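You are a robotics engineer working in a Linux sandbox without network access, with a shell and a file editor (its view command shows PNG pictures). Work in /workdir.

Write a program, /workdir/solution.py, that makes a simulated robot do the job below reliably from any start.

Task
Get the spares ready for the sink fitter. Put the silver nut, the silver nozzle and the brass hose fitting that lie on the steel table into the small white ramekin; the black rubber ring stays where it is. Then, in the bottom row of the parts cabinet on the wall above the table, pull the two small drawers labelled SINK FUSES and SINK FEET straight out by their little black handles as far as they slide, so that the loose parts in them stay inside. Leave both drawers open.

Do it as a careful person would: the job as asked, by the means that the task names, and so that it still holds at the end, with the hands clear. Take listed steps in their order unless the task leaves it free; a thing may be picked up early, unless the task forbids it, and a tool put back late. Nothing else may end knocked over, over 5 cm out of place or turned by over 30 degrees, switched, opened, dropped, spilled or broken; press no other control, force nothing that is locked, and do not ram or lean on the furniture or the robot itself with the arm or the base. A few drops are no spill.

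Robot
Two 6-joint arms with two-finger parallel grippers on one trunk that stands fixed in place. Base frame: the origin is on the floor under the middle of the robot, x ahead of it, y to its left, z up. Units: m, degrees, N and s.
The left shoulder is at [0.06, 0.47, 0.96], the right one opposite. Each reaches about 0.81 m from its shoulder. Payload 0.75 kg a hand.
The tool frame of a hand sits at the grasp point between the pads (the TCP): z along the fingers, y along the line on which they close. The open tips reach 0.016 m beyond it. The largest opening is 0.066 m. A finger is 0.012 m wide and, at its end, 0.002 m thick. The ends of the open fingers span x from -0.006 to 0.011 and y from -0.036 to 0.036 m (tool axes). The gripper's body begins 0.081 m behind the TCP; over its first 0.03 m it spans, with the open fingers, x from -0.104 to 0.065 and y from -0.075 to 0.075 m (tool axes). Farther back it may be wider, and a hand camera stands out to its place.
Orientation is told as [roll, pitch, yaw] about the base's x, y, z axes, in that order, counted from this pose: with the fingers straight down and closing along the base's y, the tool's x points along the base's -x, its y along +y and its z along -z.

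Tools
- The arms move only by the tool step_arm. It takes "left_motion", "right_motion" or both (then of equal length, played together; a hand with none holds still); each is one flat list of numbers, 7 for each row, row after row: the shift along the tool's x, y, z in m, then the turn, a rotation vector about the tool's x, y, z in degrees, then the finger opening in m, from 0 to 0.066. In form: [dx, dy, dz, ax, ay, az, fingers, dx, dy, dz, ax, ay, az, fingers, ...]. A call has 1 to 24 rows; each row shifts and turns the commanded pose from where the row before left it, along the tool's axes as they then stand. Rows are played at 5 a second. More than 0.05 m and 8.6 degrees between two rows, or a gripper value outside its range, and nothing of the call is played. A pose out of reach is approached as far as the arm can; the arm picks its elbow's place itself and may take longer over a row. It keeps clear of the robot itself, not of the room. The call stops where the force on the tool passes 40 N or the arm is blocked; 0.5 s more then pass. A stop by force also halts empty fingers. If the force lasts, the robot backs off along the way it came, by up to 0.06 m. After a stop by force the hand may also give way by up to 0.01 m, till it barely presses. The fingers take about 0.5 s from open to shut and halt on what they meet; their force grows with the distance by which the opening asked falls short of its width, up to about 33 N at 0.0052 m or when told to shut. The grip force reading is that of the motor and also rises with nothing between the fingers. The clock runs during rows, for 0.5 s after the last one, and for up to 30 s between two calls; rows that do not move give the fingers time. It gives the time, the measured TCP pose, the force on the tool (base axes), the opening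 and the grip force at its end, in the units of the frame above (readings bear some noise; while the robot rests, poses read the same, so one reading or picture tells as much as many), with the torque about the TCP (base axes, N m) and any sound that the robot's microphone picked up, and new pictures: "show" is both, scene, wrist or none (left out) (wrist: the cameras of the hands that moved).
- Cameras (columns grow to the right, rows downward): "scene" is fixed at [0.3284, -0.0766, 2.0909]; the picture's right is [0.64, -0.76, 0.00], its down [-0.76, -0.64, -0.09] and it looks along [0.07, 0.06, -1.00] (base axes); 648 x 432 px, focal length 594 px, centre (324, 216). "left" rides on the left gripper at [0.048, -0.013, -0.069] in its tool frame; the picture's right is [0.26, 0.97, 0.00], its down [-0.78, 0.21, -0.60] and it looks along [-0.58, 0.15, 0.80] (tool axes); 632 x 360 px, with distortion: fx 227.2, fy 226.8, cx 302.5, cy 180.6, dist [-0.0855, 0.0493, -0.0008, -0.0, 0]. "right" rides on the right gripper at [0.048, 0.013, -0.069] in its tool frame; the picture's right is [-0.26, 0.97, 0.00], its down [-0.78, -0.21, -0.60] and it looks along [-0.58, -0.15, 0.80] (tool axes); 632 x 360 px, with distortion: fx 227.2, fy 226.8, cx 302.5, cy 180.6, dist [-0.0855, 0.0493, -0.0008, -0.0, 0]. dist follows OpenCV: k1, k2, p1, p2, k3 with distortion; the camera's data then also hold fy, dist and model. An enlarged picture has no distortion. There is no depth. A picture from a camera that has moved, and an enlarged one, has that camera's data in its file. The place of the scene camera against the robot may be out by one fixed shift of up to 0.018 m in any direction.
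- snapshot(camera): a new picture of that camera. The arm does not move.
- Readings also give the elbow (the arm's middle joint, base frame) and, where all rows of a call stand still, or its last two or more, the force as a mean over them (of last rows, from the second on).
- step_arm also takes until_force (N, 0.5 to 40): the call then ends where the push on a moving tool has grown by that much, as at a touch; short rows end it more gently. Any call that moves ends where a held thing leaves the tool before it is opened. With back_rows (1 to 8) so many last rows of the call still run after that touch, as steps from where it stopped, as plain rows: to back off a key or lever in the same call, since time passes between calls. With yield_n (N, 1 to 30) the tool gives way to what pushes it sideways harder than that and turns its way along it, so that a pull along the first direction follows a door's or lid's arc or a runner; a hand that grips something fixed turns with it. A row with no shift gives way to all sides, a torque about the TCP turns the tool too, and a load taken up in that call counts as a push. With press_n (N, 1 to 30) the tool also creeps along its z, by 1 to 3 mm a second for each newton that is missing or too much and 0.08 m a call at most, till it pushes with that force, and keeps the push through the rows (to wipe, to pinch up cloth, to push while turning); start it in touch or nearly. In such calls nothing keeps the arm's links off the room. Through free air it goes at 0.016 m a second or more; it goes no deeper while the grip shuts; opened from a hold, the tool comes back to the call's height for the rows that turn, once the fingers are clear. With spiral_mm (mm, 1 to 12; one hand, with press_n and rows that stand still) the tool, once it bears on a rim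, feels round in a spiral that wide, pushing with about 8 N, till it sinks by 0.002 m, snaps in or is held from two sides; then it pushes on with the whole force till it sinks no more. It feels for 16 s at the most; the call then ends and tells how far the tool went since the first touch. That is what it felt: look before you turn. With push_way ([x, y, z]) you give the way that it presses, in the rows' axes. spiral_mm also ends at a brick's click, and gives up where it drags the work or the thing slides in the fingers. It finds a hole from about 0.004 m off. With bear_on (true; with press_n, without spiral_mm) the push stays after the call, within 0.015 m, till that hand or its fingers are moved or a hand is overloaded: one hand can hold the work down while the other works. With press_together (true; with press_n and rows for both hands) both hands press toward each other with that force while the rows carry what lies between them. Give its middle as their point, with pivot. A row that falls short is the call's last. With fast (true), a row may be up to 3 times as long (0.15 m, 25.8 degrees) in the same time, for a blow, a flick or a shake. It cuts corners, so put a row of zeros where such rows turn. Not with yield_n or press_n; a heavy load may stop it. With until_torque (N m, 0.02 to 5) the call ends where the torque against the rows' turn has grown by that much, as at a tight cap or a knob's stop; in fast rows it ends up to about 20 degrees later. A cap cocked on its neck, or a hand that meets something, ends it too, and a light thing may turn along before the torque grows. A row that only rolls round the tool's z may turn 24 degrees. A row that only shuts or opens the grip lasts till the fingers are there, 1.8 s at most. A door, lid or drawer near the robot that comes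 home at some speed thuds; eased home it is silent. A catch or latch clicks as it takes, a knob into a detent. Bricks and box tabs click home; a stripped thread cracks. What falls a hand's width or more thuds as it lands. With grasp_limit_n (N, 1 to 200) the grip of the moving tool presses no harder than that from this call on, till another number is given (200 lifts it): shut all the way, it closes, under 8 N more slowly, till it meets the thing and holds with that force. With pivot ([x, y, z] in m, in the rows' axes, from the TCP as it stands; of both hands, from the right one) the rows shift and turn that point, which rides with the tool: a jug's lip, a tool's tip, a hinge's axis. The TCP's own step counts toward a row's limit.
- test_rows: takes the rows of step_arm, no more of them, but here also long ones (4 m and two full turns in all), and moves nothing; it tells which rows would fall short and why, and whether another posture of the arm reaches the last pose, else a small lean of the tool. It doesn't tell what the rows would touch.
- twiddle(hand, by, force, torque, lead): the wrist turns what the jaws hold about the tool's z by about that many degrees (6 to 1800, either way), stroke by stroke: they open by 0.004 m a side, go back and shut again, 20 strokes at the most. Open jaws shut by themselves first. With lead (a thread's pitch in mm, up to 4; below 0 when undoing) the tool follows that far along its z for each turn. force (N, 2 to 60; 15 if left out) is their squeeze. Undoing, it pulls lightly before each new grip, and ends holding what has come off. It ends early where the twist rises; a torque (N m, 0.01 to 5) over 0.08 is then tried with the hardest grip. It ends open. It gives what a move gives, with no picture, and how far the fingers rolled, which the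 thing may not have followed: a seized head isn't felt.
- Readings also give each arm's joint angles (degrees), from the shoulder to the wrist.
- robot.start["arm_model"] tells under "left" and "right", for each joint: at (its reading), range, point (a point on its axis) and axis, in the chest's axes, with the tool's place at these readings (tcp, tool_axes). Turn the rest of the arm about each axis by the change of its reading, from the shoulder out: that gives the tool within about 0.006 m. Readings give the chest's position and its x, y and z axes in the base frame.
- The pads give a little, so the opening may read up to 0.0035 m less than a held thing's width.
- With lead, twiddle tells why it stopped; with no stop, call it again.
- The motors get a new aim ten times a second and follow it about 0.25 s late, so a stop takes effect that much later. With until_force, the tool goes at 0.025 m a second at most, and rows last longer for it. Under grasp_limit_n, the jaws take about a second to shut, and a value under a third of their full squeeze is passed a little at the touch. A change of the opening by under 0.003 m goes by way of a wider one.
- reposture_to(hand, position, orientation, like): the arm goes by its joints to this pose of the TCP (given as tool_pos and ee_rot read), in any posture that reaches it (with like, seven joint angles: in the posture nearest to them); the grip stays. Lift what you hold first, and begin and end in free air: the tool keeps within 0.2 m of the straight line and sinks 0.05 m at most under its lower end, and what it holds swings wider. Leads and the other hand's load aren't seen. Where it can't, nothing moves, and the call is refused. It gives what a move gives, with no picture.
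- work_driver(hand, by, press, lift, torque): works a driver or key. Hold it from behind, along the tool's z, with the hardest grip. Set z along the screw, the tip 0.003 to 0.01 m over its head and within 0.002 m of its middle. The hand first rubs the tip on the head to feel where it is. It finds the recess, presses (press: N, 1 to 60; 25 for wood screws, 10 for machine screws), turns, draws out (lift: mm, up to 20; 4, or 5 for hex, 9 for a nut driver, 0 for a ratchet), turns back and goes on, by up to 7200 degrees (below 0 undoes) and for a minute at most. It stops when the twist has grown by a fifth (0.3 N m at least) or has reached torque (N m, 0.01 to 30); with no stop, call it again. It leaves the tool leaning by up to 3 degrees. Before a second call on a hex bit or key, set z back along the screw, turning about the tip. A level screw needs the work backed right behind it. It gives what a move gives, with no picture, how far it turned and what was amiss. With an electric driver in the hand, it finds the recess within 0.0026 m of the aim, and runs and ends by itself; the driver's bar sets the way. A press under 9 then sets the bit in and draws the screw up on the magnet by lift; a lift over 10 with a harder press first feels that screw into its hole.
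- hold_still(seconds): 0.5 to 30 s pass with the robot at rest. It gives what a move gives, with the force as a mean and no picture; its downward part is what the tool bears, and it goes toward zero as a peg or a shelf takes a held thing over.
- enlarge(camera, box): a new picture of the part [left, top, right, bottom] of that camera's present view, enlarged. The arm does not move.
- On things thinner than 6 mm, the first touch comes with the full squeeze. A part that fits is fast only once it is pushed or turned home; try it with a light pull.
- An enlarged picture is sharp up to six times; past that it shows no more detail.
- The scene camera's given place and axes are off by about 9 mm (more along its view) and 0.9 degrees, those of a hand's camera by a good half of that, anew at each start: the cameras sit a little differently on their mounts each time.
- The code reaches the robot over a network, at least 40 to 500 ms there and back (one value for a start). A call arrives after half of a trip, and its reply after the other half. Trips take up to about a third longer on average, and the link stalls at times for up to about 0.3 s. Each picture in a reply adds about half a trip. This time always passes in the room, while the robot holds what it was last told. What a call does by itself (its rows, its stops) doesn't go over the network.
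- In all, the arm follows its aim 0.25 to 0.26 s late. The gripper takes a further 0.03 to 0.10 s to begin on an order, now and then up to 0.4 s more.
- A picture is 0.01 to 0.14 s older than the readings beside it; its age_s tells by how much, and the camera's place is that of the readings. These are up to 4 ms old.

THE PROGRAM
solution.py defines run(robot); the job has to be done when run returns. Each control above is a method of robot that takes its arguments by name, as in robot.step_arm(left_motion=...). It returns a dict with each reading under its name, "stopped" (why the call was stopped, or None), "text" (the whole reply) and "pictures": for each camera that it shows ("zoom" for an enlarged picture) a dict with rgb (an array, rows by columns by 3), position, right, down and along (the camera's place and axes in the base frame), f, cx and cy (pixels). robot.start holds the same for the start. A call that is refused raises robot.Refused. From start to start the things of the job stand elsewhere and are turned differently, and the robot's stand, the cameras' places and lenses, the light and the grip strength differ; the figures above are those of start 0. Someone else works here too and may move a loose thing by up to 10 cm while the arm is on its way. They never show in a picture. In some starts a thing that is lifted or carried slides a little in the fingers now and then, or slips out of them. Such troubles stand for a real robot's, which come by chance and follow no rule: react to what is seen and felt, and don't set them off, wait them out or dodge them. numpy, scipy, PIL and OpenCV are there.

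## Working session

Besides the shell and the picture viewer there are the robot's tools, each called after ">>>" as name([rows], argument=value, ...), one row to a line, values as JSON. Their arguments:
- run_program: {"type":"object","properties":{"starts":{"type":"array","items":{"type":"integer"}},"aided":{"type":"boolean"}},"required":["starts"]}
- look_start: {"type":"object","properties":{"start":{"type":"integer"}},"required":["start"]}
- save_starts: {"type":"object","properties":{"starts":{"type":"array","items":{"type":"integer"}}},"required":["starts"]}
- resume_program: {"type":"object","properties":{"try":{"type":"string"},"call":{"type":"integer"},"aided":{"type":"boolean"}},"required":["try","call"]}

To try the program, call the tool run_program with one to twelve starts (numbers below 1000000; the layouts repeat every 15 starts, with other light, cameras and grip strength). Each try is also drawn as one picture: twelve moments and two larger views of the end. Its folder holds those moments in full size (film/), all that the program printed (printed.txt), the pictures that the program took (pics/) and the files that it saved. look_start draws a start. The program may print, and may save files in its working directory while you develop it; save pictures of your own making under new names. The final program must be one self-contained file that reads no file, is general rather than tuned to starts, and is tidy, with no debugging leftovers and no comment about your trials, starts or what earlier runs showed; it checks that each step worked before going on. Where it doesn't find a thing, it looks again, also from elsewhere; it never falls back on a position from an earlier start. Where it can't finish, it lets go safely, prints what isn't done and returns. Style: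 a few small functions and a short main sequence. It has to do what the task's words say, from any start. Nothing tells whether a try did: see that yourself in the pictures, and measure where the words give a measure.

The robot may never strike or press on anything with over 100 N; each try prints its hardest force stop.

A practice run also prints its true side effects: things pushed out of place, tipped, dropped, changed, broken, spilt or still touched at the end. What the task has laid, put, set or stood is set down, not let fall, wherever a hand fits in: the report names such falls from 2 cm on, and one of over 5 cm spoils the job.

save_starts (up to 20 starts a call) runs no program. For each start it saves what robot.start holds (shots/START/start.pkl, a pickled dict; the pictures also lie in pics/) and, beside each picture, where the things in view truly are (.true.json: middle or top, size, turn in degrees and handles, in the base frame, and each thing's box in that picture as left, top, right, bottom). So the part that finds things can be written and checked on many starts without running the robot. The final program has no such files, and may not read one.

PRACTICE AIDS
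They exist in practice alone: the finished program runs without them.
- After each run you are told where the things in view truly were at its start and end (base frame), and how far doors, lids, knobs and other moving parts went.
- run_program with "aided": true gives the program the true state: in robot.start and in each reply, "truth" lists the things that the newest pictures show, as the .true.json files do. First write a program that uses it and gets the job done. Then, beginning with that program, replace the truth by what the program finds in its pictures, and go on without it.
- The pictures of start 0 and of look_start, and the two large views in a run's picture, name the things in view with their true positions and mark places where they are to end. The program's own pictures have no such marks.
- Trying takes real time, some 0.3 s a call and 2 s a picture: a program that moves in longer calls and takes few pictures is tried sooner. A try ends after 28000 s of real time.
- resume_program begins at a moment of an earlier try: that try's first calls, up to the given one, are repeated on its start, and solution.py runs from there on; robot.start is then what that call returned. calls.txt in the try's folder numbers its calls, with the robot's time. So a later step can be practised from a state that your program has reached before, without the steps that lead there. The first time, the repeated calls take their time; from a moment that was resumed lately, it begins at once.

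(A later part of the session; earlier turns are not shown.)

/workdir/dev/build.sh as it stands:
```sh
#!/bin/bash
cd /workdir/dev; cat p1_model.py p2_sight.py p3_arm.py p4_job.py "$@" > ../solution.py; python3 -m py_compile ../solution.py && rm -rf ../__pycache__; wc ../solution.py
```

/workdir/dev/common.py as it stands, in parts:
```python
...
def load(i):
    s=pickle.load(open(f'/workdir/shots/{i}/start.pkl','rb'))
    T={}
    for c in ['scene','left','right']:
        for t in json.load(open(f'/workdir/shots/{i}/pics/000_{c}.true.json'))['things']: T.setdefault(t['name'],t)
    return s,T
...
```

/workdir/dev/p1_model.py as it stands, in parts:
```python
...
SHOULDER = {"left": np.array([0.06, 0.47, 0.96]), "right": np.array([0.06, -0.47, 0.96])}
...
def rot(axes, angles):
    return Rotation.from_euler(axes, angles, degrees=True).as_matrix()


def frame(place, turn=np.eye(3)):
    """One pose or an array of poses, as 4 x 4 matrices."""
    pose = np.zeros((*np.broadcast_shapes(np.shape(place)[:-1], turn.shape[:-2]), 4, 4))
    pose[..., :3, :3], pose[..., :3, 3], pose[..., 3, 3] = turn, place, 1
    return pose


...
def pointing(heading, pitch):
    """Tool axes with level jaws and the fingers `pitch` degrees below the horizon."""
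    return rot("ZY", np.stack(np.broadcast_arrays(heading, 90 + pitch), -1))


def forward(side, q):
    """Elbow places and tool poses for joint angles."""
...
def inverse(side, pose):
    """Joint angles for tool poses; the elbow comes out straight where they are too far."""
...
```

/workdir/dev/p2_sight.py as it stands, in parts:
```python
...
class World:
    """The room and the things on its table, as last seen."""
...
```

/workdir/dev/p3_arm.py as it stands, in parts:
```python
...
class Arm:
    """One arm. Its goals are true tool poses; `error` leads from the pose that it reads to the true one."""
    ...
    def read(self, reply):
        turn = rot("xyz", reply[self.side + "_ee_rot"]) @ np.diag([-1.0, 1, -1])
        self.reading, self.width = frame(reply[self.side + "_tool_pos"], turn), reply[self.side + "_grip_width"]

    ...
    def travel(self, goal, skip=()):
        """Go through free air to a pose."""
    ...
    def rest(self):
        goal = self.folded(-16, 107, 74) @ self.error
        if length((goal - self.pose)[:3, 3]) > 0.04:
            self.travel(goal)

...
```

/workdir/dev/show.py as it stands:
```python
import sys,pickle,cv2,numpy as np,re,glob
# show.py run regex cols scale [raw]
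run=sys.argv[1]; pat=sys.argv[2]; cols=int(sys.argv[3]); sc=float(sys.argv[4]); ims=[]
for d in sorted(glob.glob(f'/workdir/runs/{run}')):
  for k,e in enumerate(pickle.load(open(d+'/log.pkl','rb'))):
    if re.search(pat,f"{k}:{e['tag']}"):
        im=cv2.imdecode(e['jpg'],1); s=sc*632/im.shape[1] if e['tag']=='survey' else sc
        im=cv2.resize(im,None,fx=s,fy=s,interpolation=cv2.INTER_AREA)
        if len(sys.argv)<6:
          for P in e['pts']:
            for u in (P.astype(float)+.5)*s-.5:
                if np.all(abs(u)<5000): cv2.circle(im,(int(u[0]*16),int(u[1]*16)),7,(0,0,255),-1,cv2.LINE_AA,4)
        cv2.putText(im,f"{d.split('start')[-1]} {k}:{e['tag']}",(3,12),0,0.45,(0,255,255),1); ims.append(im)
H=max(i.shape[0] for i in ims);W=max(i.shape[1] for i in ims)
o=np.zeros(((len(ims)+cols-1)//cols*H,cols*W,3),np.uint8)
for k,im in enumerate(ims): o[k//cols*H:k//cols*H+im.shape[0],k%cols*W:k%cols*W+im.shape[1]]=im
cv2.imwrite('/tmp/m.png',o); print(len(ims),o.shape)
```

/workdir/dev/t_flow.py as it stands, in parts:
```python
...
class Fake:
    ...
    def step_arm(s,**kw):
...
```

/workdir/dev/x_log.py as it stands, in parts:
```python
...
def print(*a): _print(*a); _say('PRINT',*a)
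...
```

View /workdir/start0/pics/000_scene.png

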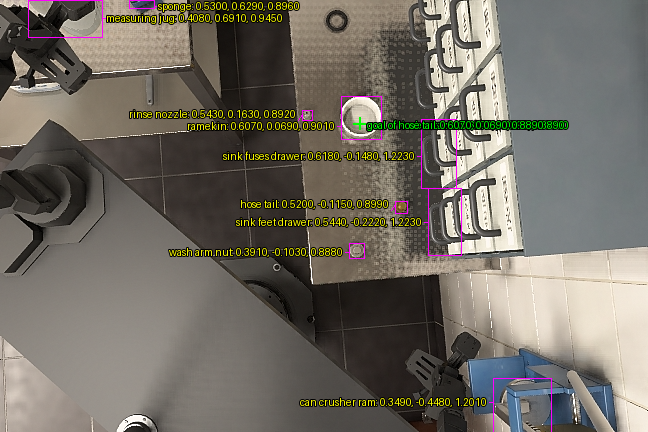

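```bash
cd /workdir; sed -n 28,46p runs/010_start106/calls.txt | cut -c1-400; ls runs/010_start106/pics | head; ls runs/010_start106/film; cat runs/010_start106/printed.txt; cat dev/x_fric.py | head -40; cat dev/common.py
```

```text
28 48.3 s step_arm
29 48.4 s enlarge
30 48.6 s enlarge
31 55.0 s step_arm
32 55.0 s enlarge
33 56.9 s step_arm
34 58.0 s step_arm
35 59.2 s step_arm
36 60.4 s step_arm
37 60.4 s enlarge
38 62.7 s step_arm
39 64.0 s step_arm
40 65.4 s step_arm
41 66.5 s step_arm
42 67.8 s step_arm
43 69.0 s step_arm
44 70.1 s step_arm
45 71.5 s step_arm
46 74.4 s step_arm
000_left.json
000_left.png
000_right.json
000_right.png
000_scene.json
000_scene.png
004_scene.json
004_scene.png
005_zoom.json
005_zoom.png
00_0s.png
01_25s.png
02_41s.png
03_55s.png
04_71s.png
05_91s.png
06_110s.png
07_134s.png
08_151s.png
09_176s.png
10_203s.png
11_227s.png
the drawer fronts were not made out
Not done: SINK FUSES is not fully open; SINK FEET is not fully open

import pickle
def run(robot):
    h=[t for t in robot.start['truth'] if t['name']=='sink feet drawer'][0]['handles'][0]
    world=World(room=frame([h[0],h[1],0],rot('z',45)))
    arms={s:Arm(robot,s,world) for s in SHOULDER}
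    log=[]
    for a in arms.values(): a.rest()
    rng=np.random.default_rng(1)
    for side,hd in (('left',-48),('right',52)):
        a=arms[side]
        for r,pitch in ((0.52,70),(0.7,48)):
            G=frame(SHOULDER[side]+rot('z',hd)@[r,0,0.04],pointing(hd,pitch))
            a.travel(G); q0=inverse(side,G)
            def go(q,tag):
                P=frame(*[x[0] for x in forward(side,q)[2:]]); a.line(P)
                log.append((side,r,tag,q.copy(),inverse(side,a.pose),a.reply['time'],a.force))
            def wait(t):
                a.read(robot.hold_still(seconds=t)); log.append((side,r,'wait',inverse(side,a.aim),inverse(side,a.pose),a.reply['time'],a.force))
            d=np.radians([1,0.7,1,2,2,2])
            for k in (-3,-1,1,2,3): go(q0+d*k,k)
            wait(1);wait(2);wait(4)
            for k in (2.5,2,1.5,1,0,-1,-2,-3): go(q0+d*k,k)
            wait(1);wait(2);wait(4)
            for k in (-2.5,-2,-1.5,-1,0,1): go(q0+d*k,k)
        a.rest()
    np.set_printoptions(suppress=True,precision=2,linewidth=200)
    pickle.dump(log,open('log.pkl','wb'))
    a=arms['right']
    for x,phi,al in ((COLUMN,33,33),):
        R=world.room[:3,:3]@rot('x',-al)@rot('z',phi)@np.array([[1,0,0],[0,0,-1],[0,1,0]])
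        bar=apply(world.room,[x,0,HANDLE_Z]); n=world.room[:3,1]
        H=frame(bar+0.14*n+apply(world.room,[-0.1,0,0])-world.room[:3,3],R); q=np.degrees(inverse('right',H)); print(q)
        like=[q[0],q[1]-11.22,0,q[2]+11.22,q[3]+180,-q[4],q[5]-np.sign(q[5])*180]
        r=robot.reposture_to(hand='right',position=list(H[:3,3]),orientation=list(Rotation.from_matrix(R@np.diag([-1.,1,-1])).as_euler('xyz',degrees=True)),like=like)
        print(like,r['text'][:900]); a.read(r); a.aim=H
        a.line(H); print(a.pose-H)
        robot.snapshot(camera='right'); robot.snapshot(camera='scene')
import json,pickle,numpy as np,cv2
from scipy.spatial.transform import Rotation as Rot
from scipy.optimize import least_squares
def load(i):
    s=pickle.load(open(f'/workdir/shots/{i}/start.pkl','rb'))
    T={}
    for c in ['scene','left','right']:
        for t in json.load(open(f'/workdir/shots/{i}/pics/000_{c}.true.json'))['things']: T.setdefault(t['name'],t)
    return s,T
S=np.sqrt(.5)
RC=np.array([[S,-S,0],[S,S,0],[0,0,1]])
def origin(T):
    h=np.array(T['sink feet drawer']['handles'][0]); return np.array([h[0],h[1],0])
def proj(p,P):
    d=np.asarray(P,float)-p['position']
    z=d@p['along']; x=d@p['right']/z; y=d@p['down']/z
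    if 'dist' in p:
        k1,k2,p1,p2,k3=p['dist']; r2=x*x+y*y; g=1+k1*r2+k2*r2*r2+k3*r2**3
        x,y=x*g+2*p1*x*y+p2*(r2+2*x*x),y*g+p1*(r2+2*y*y)+2*p2*x*y
    return np.stack([p['cx']+p['f']*x,p['cy']+p.get('fy',p['f'])*y],-1)
def warp(p,P):
    uv=proj(p,P).astype(np.float32)-0.5
    return cv2.remap(p['rgb'],uv[...,0],uv[...,1],cv2.INTER_LINEAR)
def loadpic(f):
    p={k:(np.array(v) if isinstance(v,list) else v) for k,v in json.load(open(f[:-4]+'.json')).items()}
    p['rgb']=cv2.imread(f)[...,::-1].copy(); return p
def save(f,rgb): cv2.imwrite(f,np.ascontiguousarray(rgb[...,::-1]))
def adjust(p,x):
    q=dict(p); R=Rot.from_rotvec(x[3:6]).as_matrix()
    q['position']=p['position']+x[:3]
    for k in ('right','down','along'): q[k]=R@p[k]
    return q
def truecam(i):
    s,_=load(i); p=s['pictures']['scene']
    th=json.load(open(f'/workdir/shots/{i}/pics/000_scene.true.json'))['things']
    P=[];U=[]
    for t in th:
        b=t.get('box',[0,0,0,0])
        if t['name'] in('wash arm nut','ramekin','rinse nozzle','hose tail') and b[0]>0 and b[1]>0 and b[2]<647 and b[3]<431:
            c=np.array(t['centre']); 
            if t['name']!='ramekin': c[2]-=0.003
            P.append(c);U.append([(b[0]+b[2])/2,(b[1]+b[3])/2])
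    P=np.array(P);U=np.array(U)
    f=lambda x: np.r_[((proj(adjust(p,x),P)-U)/0.7).ravel(),x[:3]/0.008,x[3:]/0.012]
    r=least_squares(f,np.zeros(6),x_scale=0.01)
    return adjust(p,r.x),r
```

```bash
cd /workdir; cat > dev/x_sysid.py <<'EOF'

import pickle
def run(robot):
    world=World(robot); arms={s:Arm(s,world) for s in SHOULDER}; log=[]; rng=np.random.default_rng(1)
    for a in arms.values(): a.rest()
    for side,hd in (('left',-45),('right',52)):
        a=arms[side]
        for r,pitch in ((0.45,65),(0.57,55),(0.66,48),(0.73,36)):
            G=frame(SHOULDER[side]+rot('z',hd)@[r,0,0.04],pointing(hd,pitch))
            try: a.travel(G)
            except Trouble as t: print(side,r,t); continue
            q0=inverse(side,G); c=inverse(side,a.aim); lim=np.radians([1.5,2.6,2,3,3,3]); way=np.ones(6); base=q0-np.radians([0,1,0,0,0,0])
            for k in range(60):
                step=np.radians([0.3,0.6,0.5,0.5,0.5,0.5])*rng.choice([0.25,0.5,1,2,4],6,p=[.25,.25,.25,.15,.1])
                way*=np.where(rng.random(6)<0.12,-1,1); way=np.where(abs(c+way*step-base)>lim,-way,way)
                n=int(rng.integers(1,6)); qs=np.linspace(c,c+way*step,n+1)[1:]; c=qs[-1]
                rows=[]
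                for P in forward(side,qs)[1]:
                    s,a.aim=np.linalg.inv(a.aim)@P,P
                    rows+=[*s[:3,3],*Rotation.from_matrix(s[:3,:3]).as_rotvec(degrees=True),0.046]
                rep=robot.step_arm(**{side+'_motion':[float(v) for v in rows]}); a.read(rep)
                log.append(dict(side=side,r=r,n=n,c=c.copy(),q=inverse(side,a.reading),t=rep['time'],F=rep[side+'_force'],j=rep[side+'_joint angles'],stopped=rep['stopped']))
                if rep['stopped']: a.aim=a.reading; c=inverse(side,a.aim)
                if k%10==9:
                    rep=robot.hold_still(seconds=3); a.read(rep)
                    log.append(dict(side=side,r=r,n=0,c=c.copy(),q=inverse(side,a.reading),t=rep['time'],F=rep[side+'_force'],j=rep[side+'_joint angles'],stopped=None))
        a.rest()
    pickle.dump(log,open('log.pkl','wb'))
EOF
dev/build.sh x_sysid.py
```

```text
 1069  6321 52684 ../solution.py
```

>>> run_program(starts=[0,6,11])

```text
start 0: the program ran to its end; ended at 815 s after 540 calls; force stops 4, the hardest at 40 N; side effects: none; picture: runs/011_start0/film.png
truly, at the start (base frame, m): wash arm nut middle [0.391, -0.103, 0.888], turned 12.0 degrees; ramekin middle [0.607, 0.069, 0.901], turned 56.0 degrees; rinse nozzle middle [0.543, 0.163, 0.892], turned 50.0 degrees; hose tail middle [0.52, -0.115, 0.899], turned 121.0 degrees; sink fuses drawer middle [0.618, -0.148, 1.223], slid to -0.0 (shut 0.0, open 0.13); sink feet drawer middle [0.544, -0.222, 1.223], slid to -0.0 (shut 0.0, open 0.13); measuring jug middle [0.408, 0.691, 0.945], turned 45.0 degrees; sponge middle [0.53, 0.629, 0.896]; can crusher ram middle [0.349, -0.448, 1.201], slid to 0.0 (shut 0.0, open 0.112)
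truly, at the end (base frame, m): wash arm nut middle [0.391, -0.103, 0.888], turned 12.0 degrees; ramekin middle [0.607, 0.069, 0.901], turned 56.0 degrees; rinse nozzle middle [0.543, 0.163, 0.892], turned 50.0 degrees; hose tail middle [0.52, -0.115, 0.899], turned 121.0 degrees; sink fuses drawer middle [0.618, -0.148, 1.223], slid to -0.0 (shut 0.0, open 0.13); sink feet drawer middle [0.544, -0.222, 1.223], slid to -0.0 (shut 0.0, open 0.13); can crusher ram middle [0.349, -0.448, 1.201], slid to 0.0 (shut 0.0, open 0.112)
truly, parts that move: sink fuses drawer slides from 0 (shut) to 130 (open) mm: -0 at the start, -0 to -0 on the way, -0 at the end; sink feet drawer slides from 0 (shut) to 130 (open) mm: -0 at the start, -0 to -0 on the way, -0 at the end; can crusher ram slides from 0 (shut) to 112 (open) mm: 0 at the start, 0 to 0 on the way, 0 at the end; sink tails drawer slides from 0 (shut) to 130 (open) mm: 0 at the start, 0 to 0 on the way, 0 at the end; sink seals drawer slides from 0 (shut) to 130 (open) mm: 0 at the start, 0 to 0 on the way, 0 at the end; glass fuses drawer slides from 0 (shut) to 130 (open) mm: -0 at the start, -0 to -0 on the way, -0 at the end; glass tails drawer slides from 0 (shut) to 130 (open) mm: 0 at the start, 0 to 0 on the way, 0 at the end; glass feet drawer slides from 0 (shut) to 130 (open) mm: 0 at the start, 0 to 0 on the way, 0 at the end

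start 6: the program ran to its end; ended at 924 s after 540 calls; force stops 5, the hardest at 40 N; side effects: none; picture: runs/011_start6/film.png
truly, at the start (base frame, m): wash arm nut middle [0.426, -0.12, 0.888], turned -110.0 degrees; ramekin middle [0.636, 0.015, 0.901], turned -51.0 degrees; rinse nozzle middle [0.519, 0.001, 0.892], turned -94.0 degrees; hose tail middle [0.495, -0.048, 0.899], turned 81.0 degrees; sink fuses drawer middle [0.689, -0.219, 1.223], slid to -0.0 (shut 0.0, open 0.13); sink feet drawer middle [0.615, -0.293, 1.223], slid to -0.0 (shut 0.0, open 0.13); can crusher ram middle [0.419, -0.518, 1.201], slid to 0.0 (shut 0.0, open 0.112); measuring jug middle [0.479, 0.62, 0.945], turned 45.0 degrees; can crusher lever middle [0.412, -0.511, 1.469], turned to 0.0 degrees (shut 0.0, open 100.0); glass feet drawer middle [0.615, -0.293, 1.308], slid to 0.0 (shut 0.0, open 0.13); sponge middle [0.601, 0.559, 0.896]; pot feet drawer middle [0.615, -0.293, 1.393], slid to -0.0 (shut 0.0, open 0.13)
truly, at the end (base frame, m): wash arm nut middle [0.426, -0.12, 0.888], turned -110.0 degrees; ramekin middle [0.636, 0.015, 0.901], turned -51.0 degrees; rinse nozzle middle [0.519, 0.001, 0.892], turned -94.0 degrees; hose tail middle [0.495, -0.048, 0.899], turned 81.0 degrees; sink fuses drawer middle [0.689, -0.219, 1.223], slid to -0.0 (shut 0.0, open 0.13); sink feet drawer middle [0.615, -0.293, 1.223], slid to -0.0 (shut 0.0, open 0.13); can crusher ram middle [0.419, -0.518, 1.201], slid to 0.0 (shut 0.0, open 0.112)
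truly, parts that move: sink fuses drawer slides from 0 (shut) to 130 (open) mm: -0 at the start, -0 to -0 on the way, -0 at the end; sink feet drawer slides from 0 (shut) to 130 (open) mm: -0 at the start, -0 to -0 on the way, -0 at the end; can crusher ram slides from 0 (shut) to 112 (open) mm: 0 at the start, 0 to 0 on the way, 0 at the end; can crusher lever turns from 0 (shut) to 100 (open) degrees: 0 at the start, 0 to 0 on the way, 0 at the end; glass feet drawer slides from 0 (shut) to 130 (open) mm: 0 at the start, 0 to 0 on the way, 0 at the end; pot feet drawer slides from 0 (shut) to 130 (open) mm: -0 at the start, -0 to -0 on the way, -0 at the end; sink tails drawer slides from 0 (shut) to 130 (open) mm: 0 at the start, 0 to 0 on the way, 0 at the end; sink seals drawer slides from 0 (shut) to 130 (open) mm: 0 at the start, 0 to 0 on the way, 0 at the end

start 11: the program ran to its end; ended at 790 s after 540 calls; force stops 4, the hardest at 40 N; side effects: none; picture: runs/011_start11/film.png
truly, at the start (base frame, m): wash arm nut middle [0.445, -0.163, 0.888], turned 114.0 degrees; ramekin middle [0.66, -0.045, 0.901], turned -179.0 degrees; rinse nozzle middle [0.54, -0.021, 0.892], turned -13.0 degrees; hose tail middle [0.503, 0.038, 0.899], turned -9.0 degrees; sink fuses drawer middle [0.653, -0.183, 1.223], slid to -0.0 (shut 0.0, open 0.13); sink feet drawer middle [0.579, -0.257, 1.223], slid to -0.0 (shut 0.0, open 0.13); can crusher ram middle [0.384, -0.483, 1.201], slid to 0.0 (shut 0.0, open 0.112); glass feet drawer middle [0.579, -0.257, 1.308], slid to 0.0 (shut 0.0, open 0.13); measuring jug middle [0.443, 0.655, 0.945], turned 45.0 degrees; glass fuses drawer middle [0.653, -0.183, 1.308], slid to -0.0 (shut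 0.0, open 0.13); pot feet drawer middle [0.579, -0.257, 1.393], slid to -0.0 (shut 0.0, open 0.13); sponge middle [0.566, 0.594, 0.896]; sink tails drawer middle [0.728, -0.109, 1.223], slid to 0.0 (shut 0.0, open 0.13); pot fuses drawer middle [0.653, -0.183, 1.393], slid to -0.0 (shut 0.0, open 0.13); glass tails drawer middle [0.728, -0.109, 1.308], slid to 0.0 (shut 0.0, open 0.13)
truly, at the end (base frame, m): wash arm nut middle [0.445, -0.163, 0.888], turned 114.0 degrees; ramekin middle [0.66, -0.045, 0.901], turned -179.0 degrees; rinse nozzle middle [0.54, -0.021, 0.892], turned -13.0 degrees; hose tail middle [0.503, 0.038, 0.899], turned -9.0 degrees; sink fuses drawer middle [0.653, -0.183, 1.223], slid to -0.0 (shut 0.0, open 0.13); sink feet drawer middle [0.579, -0.257, 1.223], slid to -0.0 (shut 0.0, open 0.13); can crusher ram middle [0.384, -0.483, 1.201], slid to 0.0 (shut 0.0, open 0.112)
truly, parts that move: sink fuses drawer slides from 0 (shut) to 130 (open) mm: -0 at the start, -0 to -0 on the way, -0 at the end; sink feet drawer slides from 0 (shut) to 130 (open) mm: -0 at the start, -0 to -0 on the way, -0 at the end; can crusher ram slides from 0 (shut) to 112 (open) mm: 0 at the start, 0 to 0 on the way, 0 at the end; glass feet drawer slides from 0 (shut) to 130 (open) mm: 0 at the start, 0 to 0 on the way, 0 at the end; glass fuses drawer slides from 0 (shut) to 130 (open) mm: -0 at the start, -0 to -0 on the way, -0 at the end; pot feet drawer slides from 0 (shut) to 130 (open) mm: -0 at the start, -0 to -0 on the way, -0 at the end; sink tails drawer slides from 0 (shut) to 130 (open) mm: 0 at the start, 0 to 0 on the way, 0 at the end; pot fuses drawer slides from 0 (shut) to 130 (open) mm: -0 at the start, -0 to -0 on the way,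 -0 at the end
```

```bash
cd /workdir; cat > dev/t_sysid.py <<'EOF'
import pickle,numpy as np,cv2,sys
np.set_printoptions(suppress=True,precision=2,linewidth=220)
for st in (0,6,11):
    L=pickle.load(open(f'/workdir/runs/011_start{st}/log.pkl','rb'))
    for side in ('left','right'):
        for r in (0.45,0.57,0.66,0.73):
            E=[e for e in L if e['side']==side and e['r']==r]
            if not E: continue
            c=np.degrees([e['c'] for e in E]); q=np.degrees([e['q'] for e in E]); n=np.array([e['n'] for e in E])
            dq=np.diff(q,axis=0); lead=(c-q)[1:]; out=[]
            for j in range(6):
                th=0.12 if j<3 else 0.25
                up=(dq[:,j]>th)&(n[1:]>0); dn=(dq[:,j]<-th)&(n[1:]>0)
                a,b=lead[up,j],lead[dn,j]
                out.append(f"{(np.median(a)+np.median(b))/2:5.2f}±{(np.median(a)-np.median(b))/2:4.2f}({a.std():.2f},{b.std():.2f})" if len(a) and len(b) else '-'*21)
            print(st,side[0],r,' '.join(out),'creep',abs(dq[n[1:]==0]).max(0)[:3])
EOF
python3 dev/t_sysid.py
python3 - <<'EOF'
import pickle,numpy as np
np.set_printoptions(suppress=True,precision=2,linewidth=220)
L=pickle.load(open(f'/workdir/runs/011_start0/log.pkl','rb'))
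E=[e for e in L if e['side']=='right' and e['r']==0.66]
p=None
for e in E:
    c,q=np.degrees(e['c']),np.degrees(e['q'])
    if p is not None: print(e['n'],'dc',(c-p[0])[:3],'dq',(q-p[1])[:3],'lead',(c-q)[:3],e['stopped'] or '')
    p=c,q
EOF
```

```text
0 l 0.45  0.19±0.05(0.18,0.14) -0.97±0.95(0.14,0.15)  0.05±0.32(0.26,0.15) -0.74±0.14(0.16,0.24) -0.22±0.15(0.12,0.17)  0.48±0.08(0.31,0.22) creep [0.19 0.19 0.21]
0 l 0.57  0.10±0.09(0.08,0.11) -1.19±1.17(0.60,0.19) -0.10±0.16(0.29,0.31) -0.76±0.00(0.26,0.20) -0.34±0.10(0.29,0.33)  0.35±0.03(0.33,0.26) creep [0.07 0.24 0.22]
0 l 0.66  0.03±0.11(0.08,0.10) -1.52±1.17(0.25,0.20)  0.39±0.09(0.20,0.35) -0.84±0.11(0.24,0.16) -0.50±0.10(0.30,0.32)  0.30±0.09(0.25,0.19) creep [0.07 0.21 0.38]
0 l 0.73  0.06±0.13(0.25,0.11) -1.30±0.62(0.63,1.00)  0.66±-0.19(0.87,0.89) -0.63±0.04(0.59,0.53) -0.59±0.11(0.86,0.56)  0.19±0.06(0.30,0.32) creep [0.07 0.13 0.44]
0 r 0.45 -0.22±0.14(0.10,0.14) -0.55±1.03(0.15,0.15) -0.18±0.35(0.21,0.23)  0.87±0.07(0.13,0.23) -0.39±0.28(0.20,0.25) -0.50±-0.02(0.26,0.22) creep [0.07 0.12 0.35]
0 r 0.57  0.06±0.18(0.08,0.08) -0.79±1.23(0.21,0.13) -0.28±0.19(0.22,0.32)  0.64±0.08(0.18,0.20) -0.43±0.20(0.22,0.27) -0.09±0.05(0.22,0.26) creep [0.09 0.27 0.17]
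0 r 0.66  0.13±0.14(0.10,0.09) -1.24±1.35(0.19,0.28) -0.32±0.28(0.36,0.39)  0.46±0.12(0.34,0.27) -0.19±0.11(0.14,0.30)  0.21±-0.04(0.28,0.26) creep [0.07 0.21 0.29]
0 r 0.73 -0.15±0.17(0.13,0.15) -0.60±1.02(0.83,0.66) -0.24±-0.06(0.56,0.75) -0.08±0.11(0.29,0.26)  0.07±-0.06(0.51,0.38)  0.31±0.06(0.21,0.20) creep [0.14 0.18 0.53]
6 l 0.45  0.17±0.11(0.12,0.10) -0.96±1.00(0.09,0.12)  0.14±0.34(0.12,0.16) -0.68±0.07(0.21,0.24) -0.27±0.10(0.16,0.19)  0.46±0.08(0.25,0.24) creep [0.1  0.19 0.24]
6 l 0.57  0.10±0.14(0.08,0.07) -1.22±1.16(0.14,0.10) -0.10±0.41(0.24,0.26) -0.77±0.10(0.24,0.20) -0.16±0.15(0.23,0.24)  0.50±0.02(0.23,0.20) creep [0.05 0.13 0.51]
6 l 0.66  0.04±0.14(0.06,0.07) -1.44±1.22(0.12,0.09) -0.35±0.34(0.24,0.37) -0.49±-0.00(0.23,0.23) -0.02±0.09(0.21,0.23)  0.19±0.04(0.19,0.14) creep [0.05 0.34 0.26]
6 l 0.73  0.10±0.08(0.17,0.09) -0.69±1.09(0.63,1.30) -0.10±0.13(0.38,0.44) -0.15±0.18(0.40,0.35) -0.00±0.08(0.44,0.33)  0.15±0.04(0.34,0.30) creep [0.05 0.12 0.55]
6 r 0.45 -0.07±0.11(0.10,0.09) -0.56±0.95(0.17,0.15) -0.20±0.39(0.19,0.21)  0.69±0.03(0.17,0.22) -0.26±0.29(0.23,0.18) -0.33±0.10(0.27,0.24) creep [0.18 0.13 0.36]
6 r 0.57  0.01±0.08(0.07,0.07) -0.84±1.04(0.11,0.27) -0.35±0.28(0.21,0.19)  0.58±0.10(0.23,0.27) -0.22±0.12(0.23,0.19) -0.24±-0.02(0.19,0.26) creep [0.07 0.06 0.27]
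6 r 0.66  0.04±0.10(0.04,0.09) -1.21±1.19(0.63,0.37) -0.24±0.23(0.15,0.37)  0.42±0.09(0.25,0.23) -0.23±0.12(0.27,0.24) -0.06±0.00(0.25,0.24) creep [0.05 0.15 0.19]
6 r 0.73  0.07±0.11(0.06,0.06) -1.67±1.17(0.67,0.70)  0.33±0.14(0.34,0.40)  0.26±0.16(0.30,0.27) -0.49±0.01(0.38,0.29)  0.20±0.03(0.33,0.19) creep [0.05 0.14 0.46]
11 l 0.45  0.23±0.15(0.08,0.11) -0.71±0.87(0.08,0.18) -0.15±0.39(0.16,0.16) -0.78±0.13(0.21,0.23) -0.18±0.17(0.21,0.19)  0.41±0.11(0.17,0.20) creep [0.05 0.18 0.31]
11 l 0.57  0.06±0.16(0.09,0.10) -0.85±1.08(0.10,0.12) -0.36±0.34(0.20,0.28) -0.55±0.08(0.19,0.22) -0.14±0.21(0.21,0.24)  0.01±0.02(0.19,0.33) creep [0.1  0.11 0.39]
11 l 0.66 -0.02±0.12(0.07,0.05) -1.06±1.13(0.21,0.72) -0.37±0.25(0.37,0.36) -0.33±0.09(0.23,0.15) -0.19±0.05(0.24,0.30) -0.23±0.01(0.25,0.22) creep [0.03 0.31 0.15]
11 l 0.73  0.06±0.12(0.05,0.08) -0.09±1.24(0.70,0.81) -0.69±0.12(0.62,0.57) -0.14±0.10(0.24,0.27)  0.30±0.17(0.43,0.66)  0.04±0.02(0.24,0.31) creep [0.04 0.2  0.33]
11 r 0.45 -0.29±0.11(0.11,0.07) -0.32±0.90(0.12,0.34) -0.12±0.45(0.11,0.16)  1.27±0.11(0.18,0.15) -0.08±0.22(0.22,0.15) -0.89±0.05(0.22,0.23) creep [0.11 0.21 0.22]
11 r 0.57 -0.17±0.12(0.07,0.06) -0.63±1.06(0.13,0.13) -0.15±0.35(0.20,0.31)  1.36±0.09(0.28,0.24) -0.06±0.11(0.22,0.26) -0.80±0.04(0.25,0.27) creep [0.09 0.24 0.26]
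11 r 0.66 -0.16±0.14(0.08,0.07) -1.13±1.20(0.12,0.06)  0.34±0.28(0.24,0.23)  1.15±0.08(0.17,0.31) -0.31±0.02(0.33,0.20) -0.31±0.11(0.26,0.19) creep [0.1  0.16 0.37]
11 r 0.73  0.01±0.15(0.07,0.08) -0.40±1.22(0.45,0.84)  0.07±0.13(0.38,0.50) -0.02±0.10(0.34,0.21)  0.02±-0.02(0.46,0.48) -0.06±0.11(0.27,0.25) creep [0.08 0.52 0.31]
5 dc [-0.3  -0.15 -1.  ] dq [-0.17 -0.01 -0.46] lead [-0.01 -0.04 -0.27] 
3 dc [-0.3 -0.3 -1. ] dq [-0.3  -0.01 -0.32] lead [-0.01 -0.32 -0.95] 
4 dc [-0.07 -0.6  -0.25] dq [-0.14  0.08 -0.88] lead [ 0.06 -1.   -0.32] 
4 dc [-0.3  -1.2   0.12] dq [-0.2  -0.1  -0.66] lead [-0.05 -2.1   0.47] 
1 dc [ 0.6  -0.3   0.25] dq [0.28 0.04 0.07] lead [ 0.28 -2.44  0.64] 
1 dc [-0.3  -0.15  0.5 ] dq [ 0.01 -0.03  0.89] lead [-0.04 -2.55  0.25] 
5 dc [-0.15 -0.6   0.5 ] dq [-0.15 -0.3   0.19] lead [-0.04 -2.85  0.56] 
3 dc [-0.08 -0.15  0.25] dq [-0.21 -0.41  0.66] lead [ 0.1  -2.59  0.15] 
3 dc [-0.3 -0.3  1. ] dq [-0.08 -0.18  0.51] lead [-0.12 -2.7   0.64] 
0 dc [0. 0. 0.] dq [-0.03 -0.11  0.09] lead [-0.08 -2.6   0.55] 
1 dc [ 0.3 -0.3  0.5] dq [-0.02 -0.1   0.45] lead [ 0.23 -2.79  0.6 ] 
2 dc [ 0.15  0.6  -2.  ] dq [ 0.05 -0.15 -0.36] lead [ 0.33 -2.04 -1.04] 
5 dc [ 0.3  -0.15 -1.  ] dq [ 0.13 -0.05 -1.66] lead [ 0.49 -2.15 -0.38] 
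1 dc [ 0.08 -0.3   0.25] dq [ 0.2  -0.02 -0.03] lead [ 0.37 -2.43 -0.1 ] 
3 dc [0.15 2.4  0.5 ] dq [0.08 0.05 0.65] lead [ 0.43 -0.08 -0.25] 
2 dc [0.6 0.3 0.5] dq [0.56 0.13 0.27] lead [ 0.47  0.08 -0.01] 
1 dc [0.3  0.15 0.5 ] dq [0.43 0.01 0.53] lead [ 0.34  0.22 -0.05] 
1 dc [0.15 1.2  1.  ] dq [0.15 1.15 1.47] lead [ 0.34  0.28 -0.52] 
3 dc [ 0.15  0.6  -1.  ] dq [ 0.02  0.7  -0.67] lead [ 0.48  0.18 -0.85] 
4 dc [ 0.08  0.15 -0.25] dq [ 0.1   0.13 -0.38] lead [ 0.45  0.19 -0.71] 
0 dc [0. 0. 0.] dq [ 0.07  0.21 -0.29] lead [ 0.38 -0.01 -0.43] 
4 dc [ 0.3   0.15 -1.  ] dq [ 0.43  0.15 -1.1 ] lead [ 0.25 -0.01 -0.33] 
3 dc [ 0.08 -0.3  -0.25] dq [ 0.13  0.15 -0.66] lead [ 0.2  -0.47  0.08] 
3 dc [-0.15 -0.3   2.  ] dq [-0.02  0.07  1.67] lead [ 0.07 -0.84  0.41] 
4 dc [-0.3  -0.6  -0.25] dq [-0.14 -0.09  0.2 ] lead [-0.1  -1.34 -0.03] 
5 dc [-0.15 -0.6  -0.12] dq [-0.14  0.01 -0.06] lead [-0.11 -1.95 -0.09] 
2 dc [-0.6 -0.6 -1. ] dq [-0.58 -0.1  -0.19] lead [-0.13 -2.45 -0.9 ] 
3 dc [-0.3  -1.2   0.25] dq [-0.29 -1.08 -0.63] lead [-0.15 -2.56 -0.02] 
1 dc [-0.07 -0.3   0.25] dq [-0.08 -0.28  0.03] lead [-0.14 -2.58  0.2 ] 
1 dc [-0.08  0.15  1.  ] dq [-0.07 -0.14  1.47] lead [-0.15 -2.29 -0.27] 
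2 dc [-0.08  0.15  0.25] dq [-0.14 -0.24  0.57] lead [-0.08 -1.91 -0.58] 
0 dc [0. 0. 0.] dq [-0.04 -0.11 -0.07] lead [-0.03 -1.8  -0.51] 
5 dc [-0.15  0.6  -2.  ] dq [-0.13 -0.1  -2.03] lead [-0.06 -1.1  -0.49] 
2 dc [-0.3   0.6  -0.25] dq [-0.33  0.04 -0.46] lead [-0.03 -0.54 -0.28] 
4 dc [-0.15 -1.2   0.25] dq [-0.1  -0.07  0.47] lead [-0.08 -1.67 -0.5 ] 
5 dc [ 0.08  2.4  -0.12] dq [-0.14  1.   -0.76] lead [ 0.14 -0.27  0.14] 
1 dc [ 0.08  0.6  -0.5 ] dq [ 0.02  0.16 -0.07] lead [ 0.19  0.17 -0.29] 
2 dc [ 0.6   0.3  -0.25] dq [0.53 0.31 0.05] lead [ 0.26  0.16 -0.6 ] 
1 dc [ 1.2 -1.2  0.5] dq [1.22 0.08 0.02] lead [ 0.24 -1.12 -0.12] 
5 dc [ 0.15 -2.4   0.5 ] dq [ 0.09 -0.79  0.18] lead [ 0.3  -2.73  0.2 ] 
5 dc [ 0.3  -0.15  0.12] dq [ 0.5  -0.14  0.04] lead [ 0.11 -2.74  0.28] 
2 dc [-0.3  -0.3   0.12] dq [-0.07 -0.26  0.13] lead [-0.12 -2.78  0.28] 
0 dc [0. 0. 0.] dq [-0.07 -0.19  0.13] lead [-0.06 -2.59  0.15] 
1 dc [-0.08 -0.6   0.12] dq [-0.09 -0.9   0.69] lead [-0.04 -2.28 -0.42] 
4 dc [-0.3  -0.15  1.  ] dq [-0.39 -0.21  1.01] lead [ 0.04 -2.22 -0.43] 
4 dc [-0.6   0.15  0.5 ] dq [-0.72 -0.05  0.23] lead [ 0.16 -2.03 -0.17] 
2 dc [-0.3  0.6  0.5] dq [-0.31 -0.02  0.57] lead [ 0.17 -1.41 -0.24] 
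5 dc [-0.07  1.2   0.12] dq [-0.08  0.01 -0.03] lead [ 0.17 -0.22 -0.09] 
4 dc [ 0.3  -0.6   0.25] dq [0.21 0.02 0.48] lead [ 0.27 -0.84 -0.32] 
2 dc [ 0.3 -0.3 -1. ] dq [ 0.14 -0.03 -0.68] lead [ 0.42 -1.11 -0.63] 
5 dc [ 0.3  1.2 -1. ] dq [ 0.41  0.03 -0.92] lead [ 0.32  0.06 -0.72] 
2 dc [ 0.3  -1.2  -0.12] dq [ 0.4   0.03 -0.25] lead [ 0.22 -1.17 -0.59] 
5 dc [ 0.15 -0.3  -0.25] dq [ 0.14  0.02 -0.86] lead [ 0.23 -1.49  0.02] 
0 dc [0. 0. 0.] dq [ 0.03 -0.   -0.03] lead [ 0.2  -1.49  0.05] 
5 dc [0.15 2.4  2.  ] dq [0.18 0.84 1.97] lead [0.17 0.08 0.08] 
5 dc [-0.3   0.15 -1.  ] dq [-0.12  0.19 -0.18] lead [-0.01  0.04 -0.75] 
1 dc [-0.15  0.6  -0.12] dq [-0.06  0.5  -0.05] lead [-0.1   0.13 -0.82] 
5 dc [-0.08  0.15 -0.25] dq [-0.06  0.21 -0.38] lead [-0.11  0.08 -0.68] 
5 dc [-0.3  0.3 -1. ] dq [-0.41  0.24 -0.84] lead [-0.01  0.13 -0.85] 
4 dc [-0.3 -2.4  2. ] dq [-0.27  0.08  0.96] lead [-0.04 -2.35  0.19] 
5 dc [-0.6  -0.15  0.12] dq [-0.51 -0.11  0.51] lead [-0.12 -2.38 -0.2 ] 
1 dc [-0.3  -0.3   0.25] dq [-0.46 -0.02 -0.04] lead [ 0.03 -2.66  0.09] 
1 dc [-0.15 -0.3  -0.5 ] dq [-0.03 -0.35  0.09] lead [-0.08 -2.61 -0.5 ] 
5 dc [-0.3  2.4 -1. ] dq [-0.43 -0.03 -0.89] lead [ 0.04 -0.18 -0.61] 
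0 dc [0. 0. 0.] dq [-0.02 -0.04  0.04] lead [ 0.07 -0.14 -0.65] 
```

```bash
cd /workdir; python3 - <<'EOF'
import pickle,numpy as np
np.set_printoptions(suppress=True,precision=2,linewidth=220)
exec(open('dev/p1_model.py').read())
L=pickle.load(open(f'/workdir/runs/011_start0/log.pkl','rb'))
E=[e for e in L if e['side']=='right' and e['r']==0.66]
def conv(j):
    j=np.array(j); return np.array([j[0],j[1]+11.22,j[3]-11.22,j[4],j[5],j[6]])
p=None
for e in E[:45]:
    c,q,j=np.degrees(e['c']),np.degrees(e['q']),conv(e['j'])
    P=forward('right',e['q'])[1]; Pj=forward('right',np.radians(j))[1]
    if p is not None: print(e['n'],'dc',(c-p[0])[:3],'dj',(j-p[2])[:3],'c-j',(c-j),'q-j',q-j,'P-Pj',1000*(P-Pj)[:3,3])
    p=c,q,j
EOF
```

```text
5 dc [-0.3  -0.15 -1.  ] dj [-0.1  0.  -0.5] c-j [-0.03 -0.09 -0.17  0.56 -0.39  0.04] q-j [-0.02 -0.05  0.1   0.08 -0.13 -0.06] P-Pj [0.06 0.01 0.21]
3 dc [-0.3 -0.3 -1. ] dj [-0.3  0.  -0.3] c-j [-0.03 -0.39 -0.87  0.26 -0.24  0.19] q-j [-0.02 -0.07  0.08  0.1  -0.03 -0.07] P-Pj [-0.14 -0.14  0.24]
4 dc [-0.07 -0.6  -0.25] dj [-0.2  0.  -0.7] c-j [ 0.1  -0.99 -0.42  0.46 -0.74  0.39] q-j [ 0.04  0.01 -0.11  0.11  0.07 -0.08] P-Pj [-0.52  0.57  0.46]
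4 dc [-0.3  -1.2   0.12] dj [-0.2 -0.1 -0.8] c-j [-0.   -2.09  0.5   0.41 -1.16  0.21] q-j [ 0.05  0.01  0.04 -0.13 -0.16  0.08] P-Pj [ 0.01  0.39 -0.04]
1 dc [ 0.6  -0.3   0.25] dj [0.3 0.  0.1] c-j [ 0.3  -2.39  0.65  0.71 -0.91  0.44] q-j [ 0.02  0.05  0.01  0.11 -0.05 -0.03] P-Pj [-0.35  0.46 -0.49]
1 dc [-0.3  -0.15  0.5 ] dj [0.  0.  0.9] c-j [-0.   -2.54  0.25  0.46 -0.46  0.24] q-j [ 0.03  0.01 -0.    0.07 -0.01 -0.05] P-Pj [-0.41  0.39 -0.1 ]
5 dc [-0.15 -0.6   0.5 ] dj [-0.1 -0.3  0.1] c-j [-0.05 -2.84  0.65  0.66 -1.06  0.19] q-j [-0.02  0.01  0.09  0.12 -0.12 -0.12] P-Pj [-0.05  0.12 -0.53]
3 dc [-0.08 -0.15  0.25] dj [-0.2 -0.4  0.8] c-j [ 0.07 -2.59  0.1   0.03 -0.36  0.79] q-j [-0.02 -0.   -0.05 -0.03 -0.01  0.07] P-Pj [ 0.37 -0.11  0.42]
3 dc [-0.3 -0.3  1. ] dj [-0.1 -0.1  0.3] c-j [-0.13 -2.79  0.8   0.53 -0.59  0.06] q-j [-0.01 -0.09  0.16 -0.04 -0.13  0.05] P-Pj [-0.   -0.24  0.09]
0 dc [0. 0. 0.] dj [ 0.  -0.2  0.2] c-j [-0.13 -2.59  0.6   0.63 -0.59  0.06] q-j [-0.04  0.    0.06  0.1  -0.12 -0.01] P-Pj [ 0.27 -0.03 -0.21]
1 dc [ 0.3 -0.3  0.5] dj [ 0.  -0.1  0.5] c-j [ 0.17 -2.79  0.6   0.13 -0.69  0.31] q-j [-0.06  0.    0.    0.07 -0.07  0.  ] P-Pj [ 0.5  -0.19  0.09]
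2 dc [ 0.15  0.6  -2.  ] dj [ 0.  -0.1 -0.5] c-j [ 0.32 -2.09 -0.9  -0.02 -0.41  0.36] q-j [-0.   -0.05  0.14 -0.15 -0.16  0.21] P-Pj [ 0.27 -0.27 -0.14]
5 dc [ 0.3  -0.15 -1.  ] dj [ 0.2 -0.1 -1.6] c-j [ 0.42 -2.14 -0.3  -0.02 -0.44  0.56] q-j [-0.07  0.01  0.08  0.08 -0.08  0.01] P-Pj [ 0.49 -0.4  -0.5 ]
1 dc [ 0.08 -0.3   0.25] dj [ 0.1  0.  -0.1] c-j [ 0.4  -2.44  0.05  0.33 -0.49  0.16] q-j [ 0.03 -0.01  0.16  0.02 -0.15 -0.  ] P-Pj [-0.34  0.22 -0.69]
3 dc [0.15 2.4  0.5 ] dj [0.1 0.  0.8] c-j [ 0.45 -0.04 -0.25  0.08 -0.19  0.46] q-j [ 0.01  0.04  0.   -0.01 -0.11  0.06] P-Pj [ 0.09  0.33 -0.23]
2 dc [0.6 0.3 0.5] dj [0.6 0.1 0.3] c-j [ 0.45  0.16 -0.05  0.38 -0.19  0.36] q-j [-0.03  0.08 -0.03  0.    0.02  0.06] P-Pj [ 0.3  -0.1  -0.67]
1 dc [0.3  0.15 0.5 ] dj [0.4 0.1 0.5] c-j [ 0.35  0.21 -0.05  0.48 -0.49  0.16] q-j [ 0.01 -0.01  0.    0.08 -0.02 -0.03] P-Pj [-0.21  0.22  0.2 ]
1 dc [0.15 1.2  1.  ] dj [0.1 1.1 1.5] c-j [ 0.4   0.31 -0.55  0.23  0.06  0.41] q-j [ 0.05  0.03 -0.02 -0.09 -0.04  0.12] P-Pj [-0.21  0.41 -0.07]
3 dc [ 0.15  0.6  -1.  ] dj [ 0.1  0.7 -0.7] c-j [ 0.45  0.21 -0.85  0.28 -0.04  0.61] q-j [-0.03  0.03  0.    0.    0.02 -0.02] P-Pj [ 0.21 -0.22 -0.43]
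4 dc [ 0.08  0.15 -0.25] dj [ 0.1  0.2 -0.4] c-j [ 0.42  0.16 -0.7   0.18 -0.19  0.61] q-j [-0.03 -0.04  0.02  0.15 -0.11 -0.1 ] P-Pj [0.11 0.19 0.51]
0 dc [0. 0. 0.] dj [ 0.   0.2 -0.4] c-j [ 0.42 -0.04 -0.3   0.18 -0.29  0.61] q-j [ 0.04 -0.03  0.13 -0.06 -0.13  0.1 ] P-Pj [-0.34  0.16 -0.36]
4 dc [ 0.3   0.15 -1.  ] dj [ 0.5  0.2 -1.1] c-j [ 0.22 -0.09 -0.2   0.78 -0.79  0.26] q-j [-0.03 -0.08  0.14 -0.04 -0.15  0.13] P-Pj [ 0.27 -0.27  0.21]
3 dc [ 0.08 -0.3  -0.25] dj [ 0.1  0.1 -0.5] c-j [ 0.2  -0.49  0.05  0.53 -0.84 -0.01] q-j [ 0.   -0.02 -0.03 -0.05 -0.03 -0.02] P-Pj [0.16 0.07 0.56]
3 dc [-0.15 -0.3   2.  ] dj [0.  0.  1.7] c-j [ 0.05 -0.79  0.35  0.43 -0.44  0.44] q-j [-0.02  0.05 -0.06  0.14  0.02 -0.08] P-Pj [-0.    0.19 -0.15]
4 dc [-0.3  -0.6  -0.25] dj [-0.2  0.   0. ] c-j [-0.05 -1.39  0.1   0.33 -0.64  0.34] q-j [ 0.05 -0.05  0.14 -0.03 -0.19  0.04] P-Pj [-0.36  0.32 -0.07]
5 dc [-0.15 -0.6  -0.12] dj [-0.1  0.   0. ] c-j [-0.1  -1.99 -0.02  0.83 -0.04  0.29] q-j [ 0.01 -0.04  0.07 -0.18 -0.02  0.19] P-Pj [ 0.12 -0.33 -0.04]
2 dc [-0.6 -0.6 -1. ] dj [-0.6 -0.1 -0.1] c-j [-0.1  -2.49 -0.92  0.83 -0.14  0.34] q-j [ 0.03 -0.04 -0.02  0.04 -0.14  0.08] P-Pj [-0.13  0.61  0.98]
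3 dc [-0.3  -1.2   0.25] dj [-0.3 -1.1 -0.7] c-j [-0.1  -2.59  0.03  0.73 -0.24  0.39] q-j [ 0.04 -0.03  0.05 -0.05 -0.17  0.11] P-Pj [-0.14  0.47  0.32]
1 dc [-0.07 -0.3   0.25] dj [-0.1 -0.3  0.1] c-j [-0.08 -2.59  0.18  0.73 -0.14  0.34] q-j [ 0.06 -0.01 -0.02 -0.15 -0.05  0.16] P-Pj [-0.15  0.37  0.37]
1 dc [-0.08  0.15  1.  ] dj [ 0.  -0.2  1.4] c-j [-0.15 -2.24 -0.22  1.13  0.06 -0.16] q-j [-0.    0.05  0.05 -0.09 -0.09  0.09] P-Pj [ 0.3  -0.09 -0.77]
2 dc [-0.08  0.15  0.25] dj [-0.2 -0.2  0.6] c-j [-0.03 -1.89 -0.57  0.63 -0.24  0.09] q-j [ 0.05  0.02  0.01 -0.05  0.02  0.22] P-Pj [-0.42  0.23 -0.31]
0 dc [0. 0. 0.] dj [ 0.  -0.1 -0.1] c-j [-0.03 -1.79 -0.47  0.63 -0.24 -0.01] q-j [ 0.01  0.01  0.04 -0.03 -0.    0.06] P-Pj [-0.09 -0.09 -0.38]
5 dc [-0.15  0.6  -2.  ] dj [-0.1 -0.1 -2.1] c-j [-0.08 -1.09 -0.37  0.53 -0.74 -0.21] q-j [-0.02  0.01  0.11 -0.   -0.1  -0.05] P-Pj [ 0.12 -0.18 -0.76]
2 dc [-0.3   0.6  -0.25] dj [-0.4  0.  -0.3] c-j [ 0.02 -0.49 -0.32  0.41 -0.51  0.14] q-j [ 0.05  0.05 -0.04 -0.01 -0.06  0.06] P-Pj [-0.26  0.62 -0.15]
4 dc [-0.15 -1.2   0.25] dj [-0.1  0.   0.3] c-j [-0.03 -1.69 -0.37  0.61 -0.01 -0.16] q-j [ 0.05 -0.02  0.13 -0.1  -0.12  0.15] P-Pj [-0.28  0.13 -0.45]
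5 dc [ 0.08  2.4  -0.12] dj [-0.1  1.  -0.7] c-j [ 0.15 -0.29  0.2   0.21 -0.46  0.14] q-j [ 0.01 -0.02  0.07 -0.08 -0.1   0.04] P-Pj [ 0.09 -0.   -0.05]
1 dc [ 0.08  0.6  -0.5 ] dj [ 0.   0.1 -0.1] c-j [ 0.22  0.21 -0.2   0.18 -0.01  0.64] q-j [ 0.03  0.04  0.1  -0.07 -0.16  0.17] P-Pj [-0.06  0.26 -0.8 ]
2 dc [ 0.6   0.3  -0.25] dj [0.5 0.4 0. ] c-j [ 0.32  0.11 -0.45  0.68 -0.39  0.14] q-j [ 0.06 -0.05  0.15 -0.09 -0.19  0.03] P-Pj [-0.35  0.33 -0.11]
1 dc [ 1.2 -1.2  0.5] dj [1.3 0.  0.1] c-j [ 0.22 -1.09 -0.05  0.98 -0.36 -0.46] q-j [-0.02  0.03  0.07 -0.06 -0.03  0.01] P-Pj [ 0.21 -0.33 -0.79]
5 dc [ 0.15 -2.4   0.5 ] dj [ 0.1 -0.8  0.3] c-j [ 0.27 -2.69  0.15  0.21 -0.46  0.34] q-j [-0.03  0.04 -0.04 -0.02 -0.04  0.  ] P-Pj [ 0.45 -0.03 -0.06]
5 dc [ 0.3  -0.15  0.12] dj [ 0.4 -0.2  0.1] c-j [ 0.17 -2.64  0.18  0.91 -0.41  0.01] q-j [ 0.07  0.1  -0.1  -0.01  0.08  0.06] P-Pj [-0.5   0.55 -0.57]
2 dc [-0.3  -0.3   0.12] dj [ 0.  -0.2  0. ] c-j [-0.13 -2.74  0.3   0.76 -0.66  0.09] q-j [-0.    0.03  0.03 -0.03  0.03  0.03] P-Pj [ 0.   -0.16 -0.66]
0 dc [0. 0. 0.] dj [-0.1 -0.2  0.1] c-j [-0.03 -2.54  0.2   0.66 -0.66  0.09] q-j [ 0.03  0.05  0.06 -0.01 -0.11 -0.02] P-Pj [-0.15  0.32 -0.7 ]
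1 dc [-0.08 -0.6   0.12] dj [-0.1 -0.8  0.6] c-j [-0.   -2.34 -0.27  0.68 -0.36  0.09] q-j [ 0.04 -0.06  0.15 -0.09 -0.22  0.09] P-Pj [-0.13  0.24  0.04]
```

```bash
cd /workdir; python3 dev/show.py '010_start106' '^(7|8|9|10|11|20|21|22|31|32|33):' 3 0.8
```

```text
11 (1144, 1518, 3)
```

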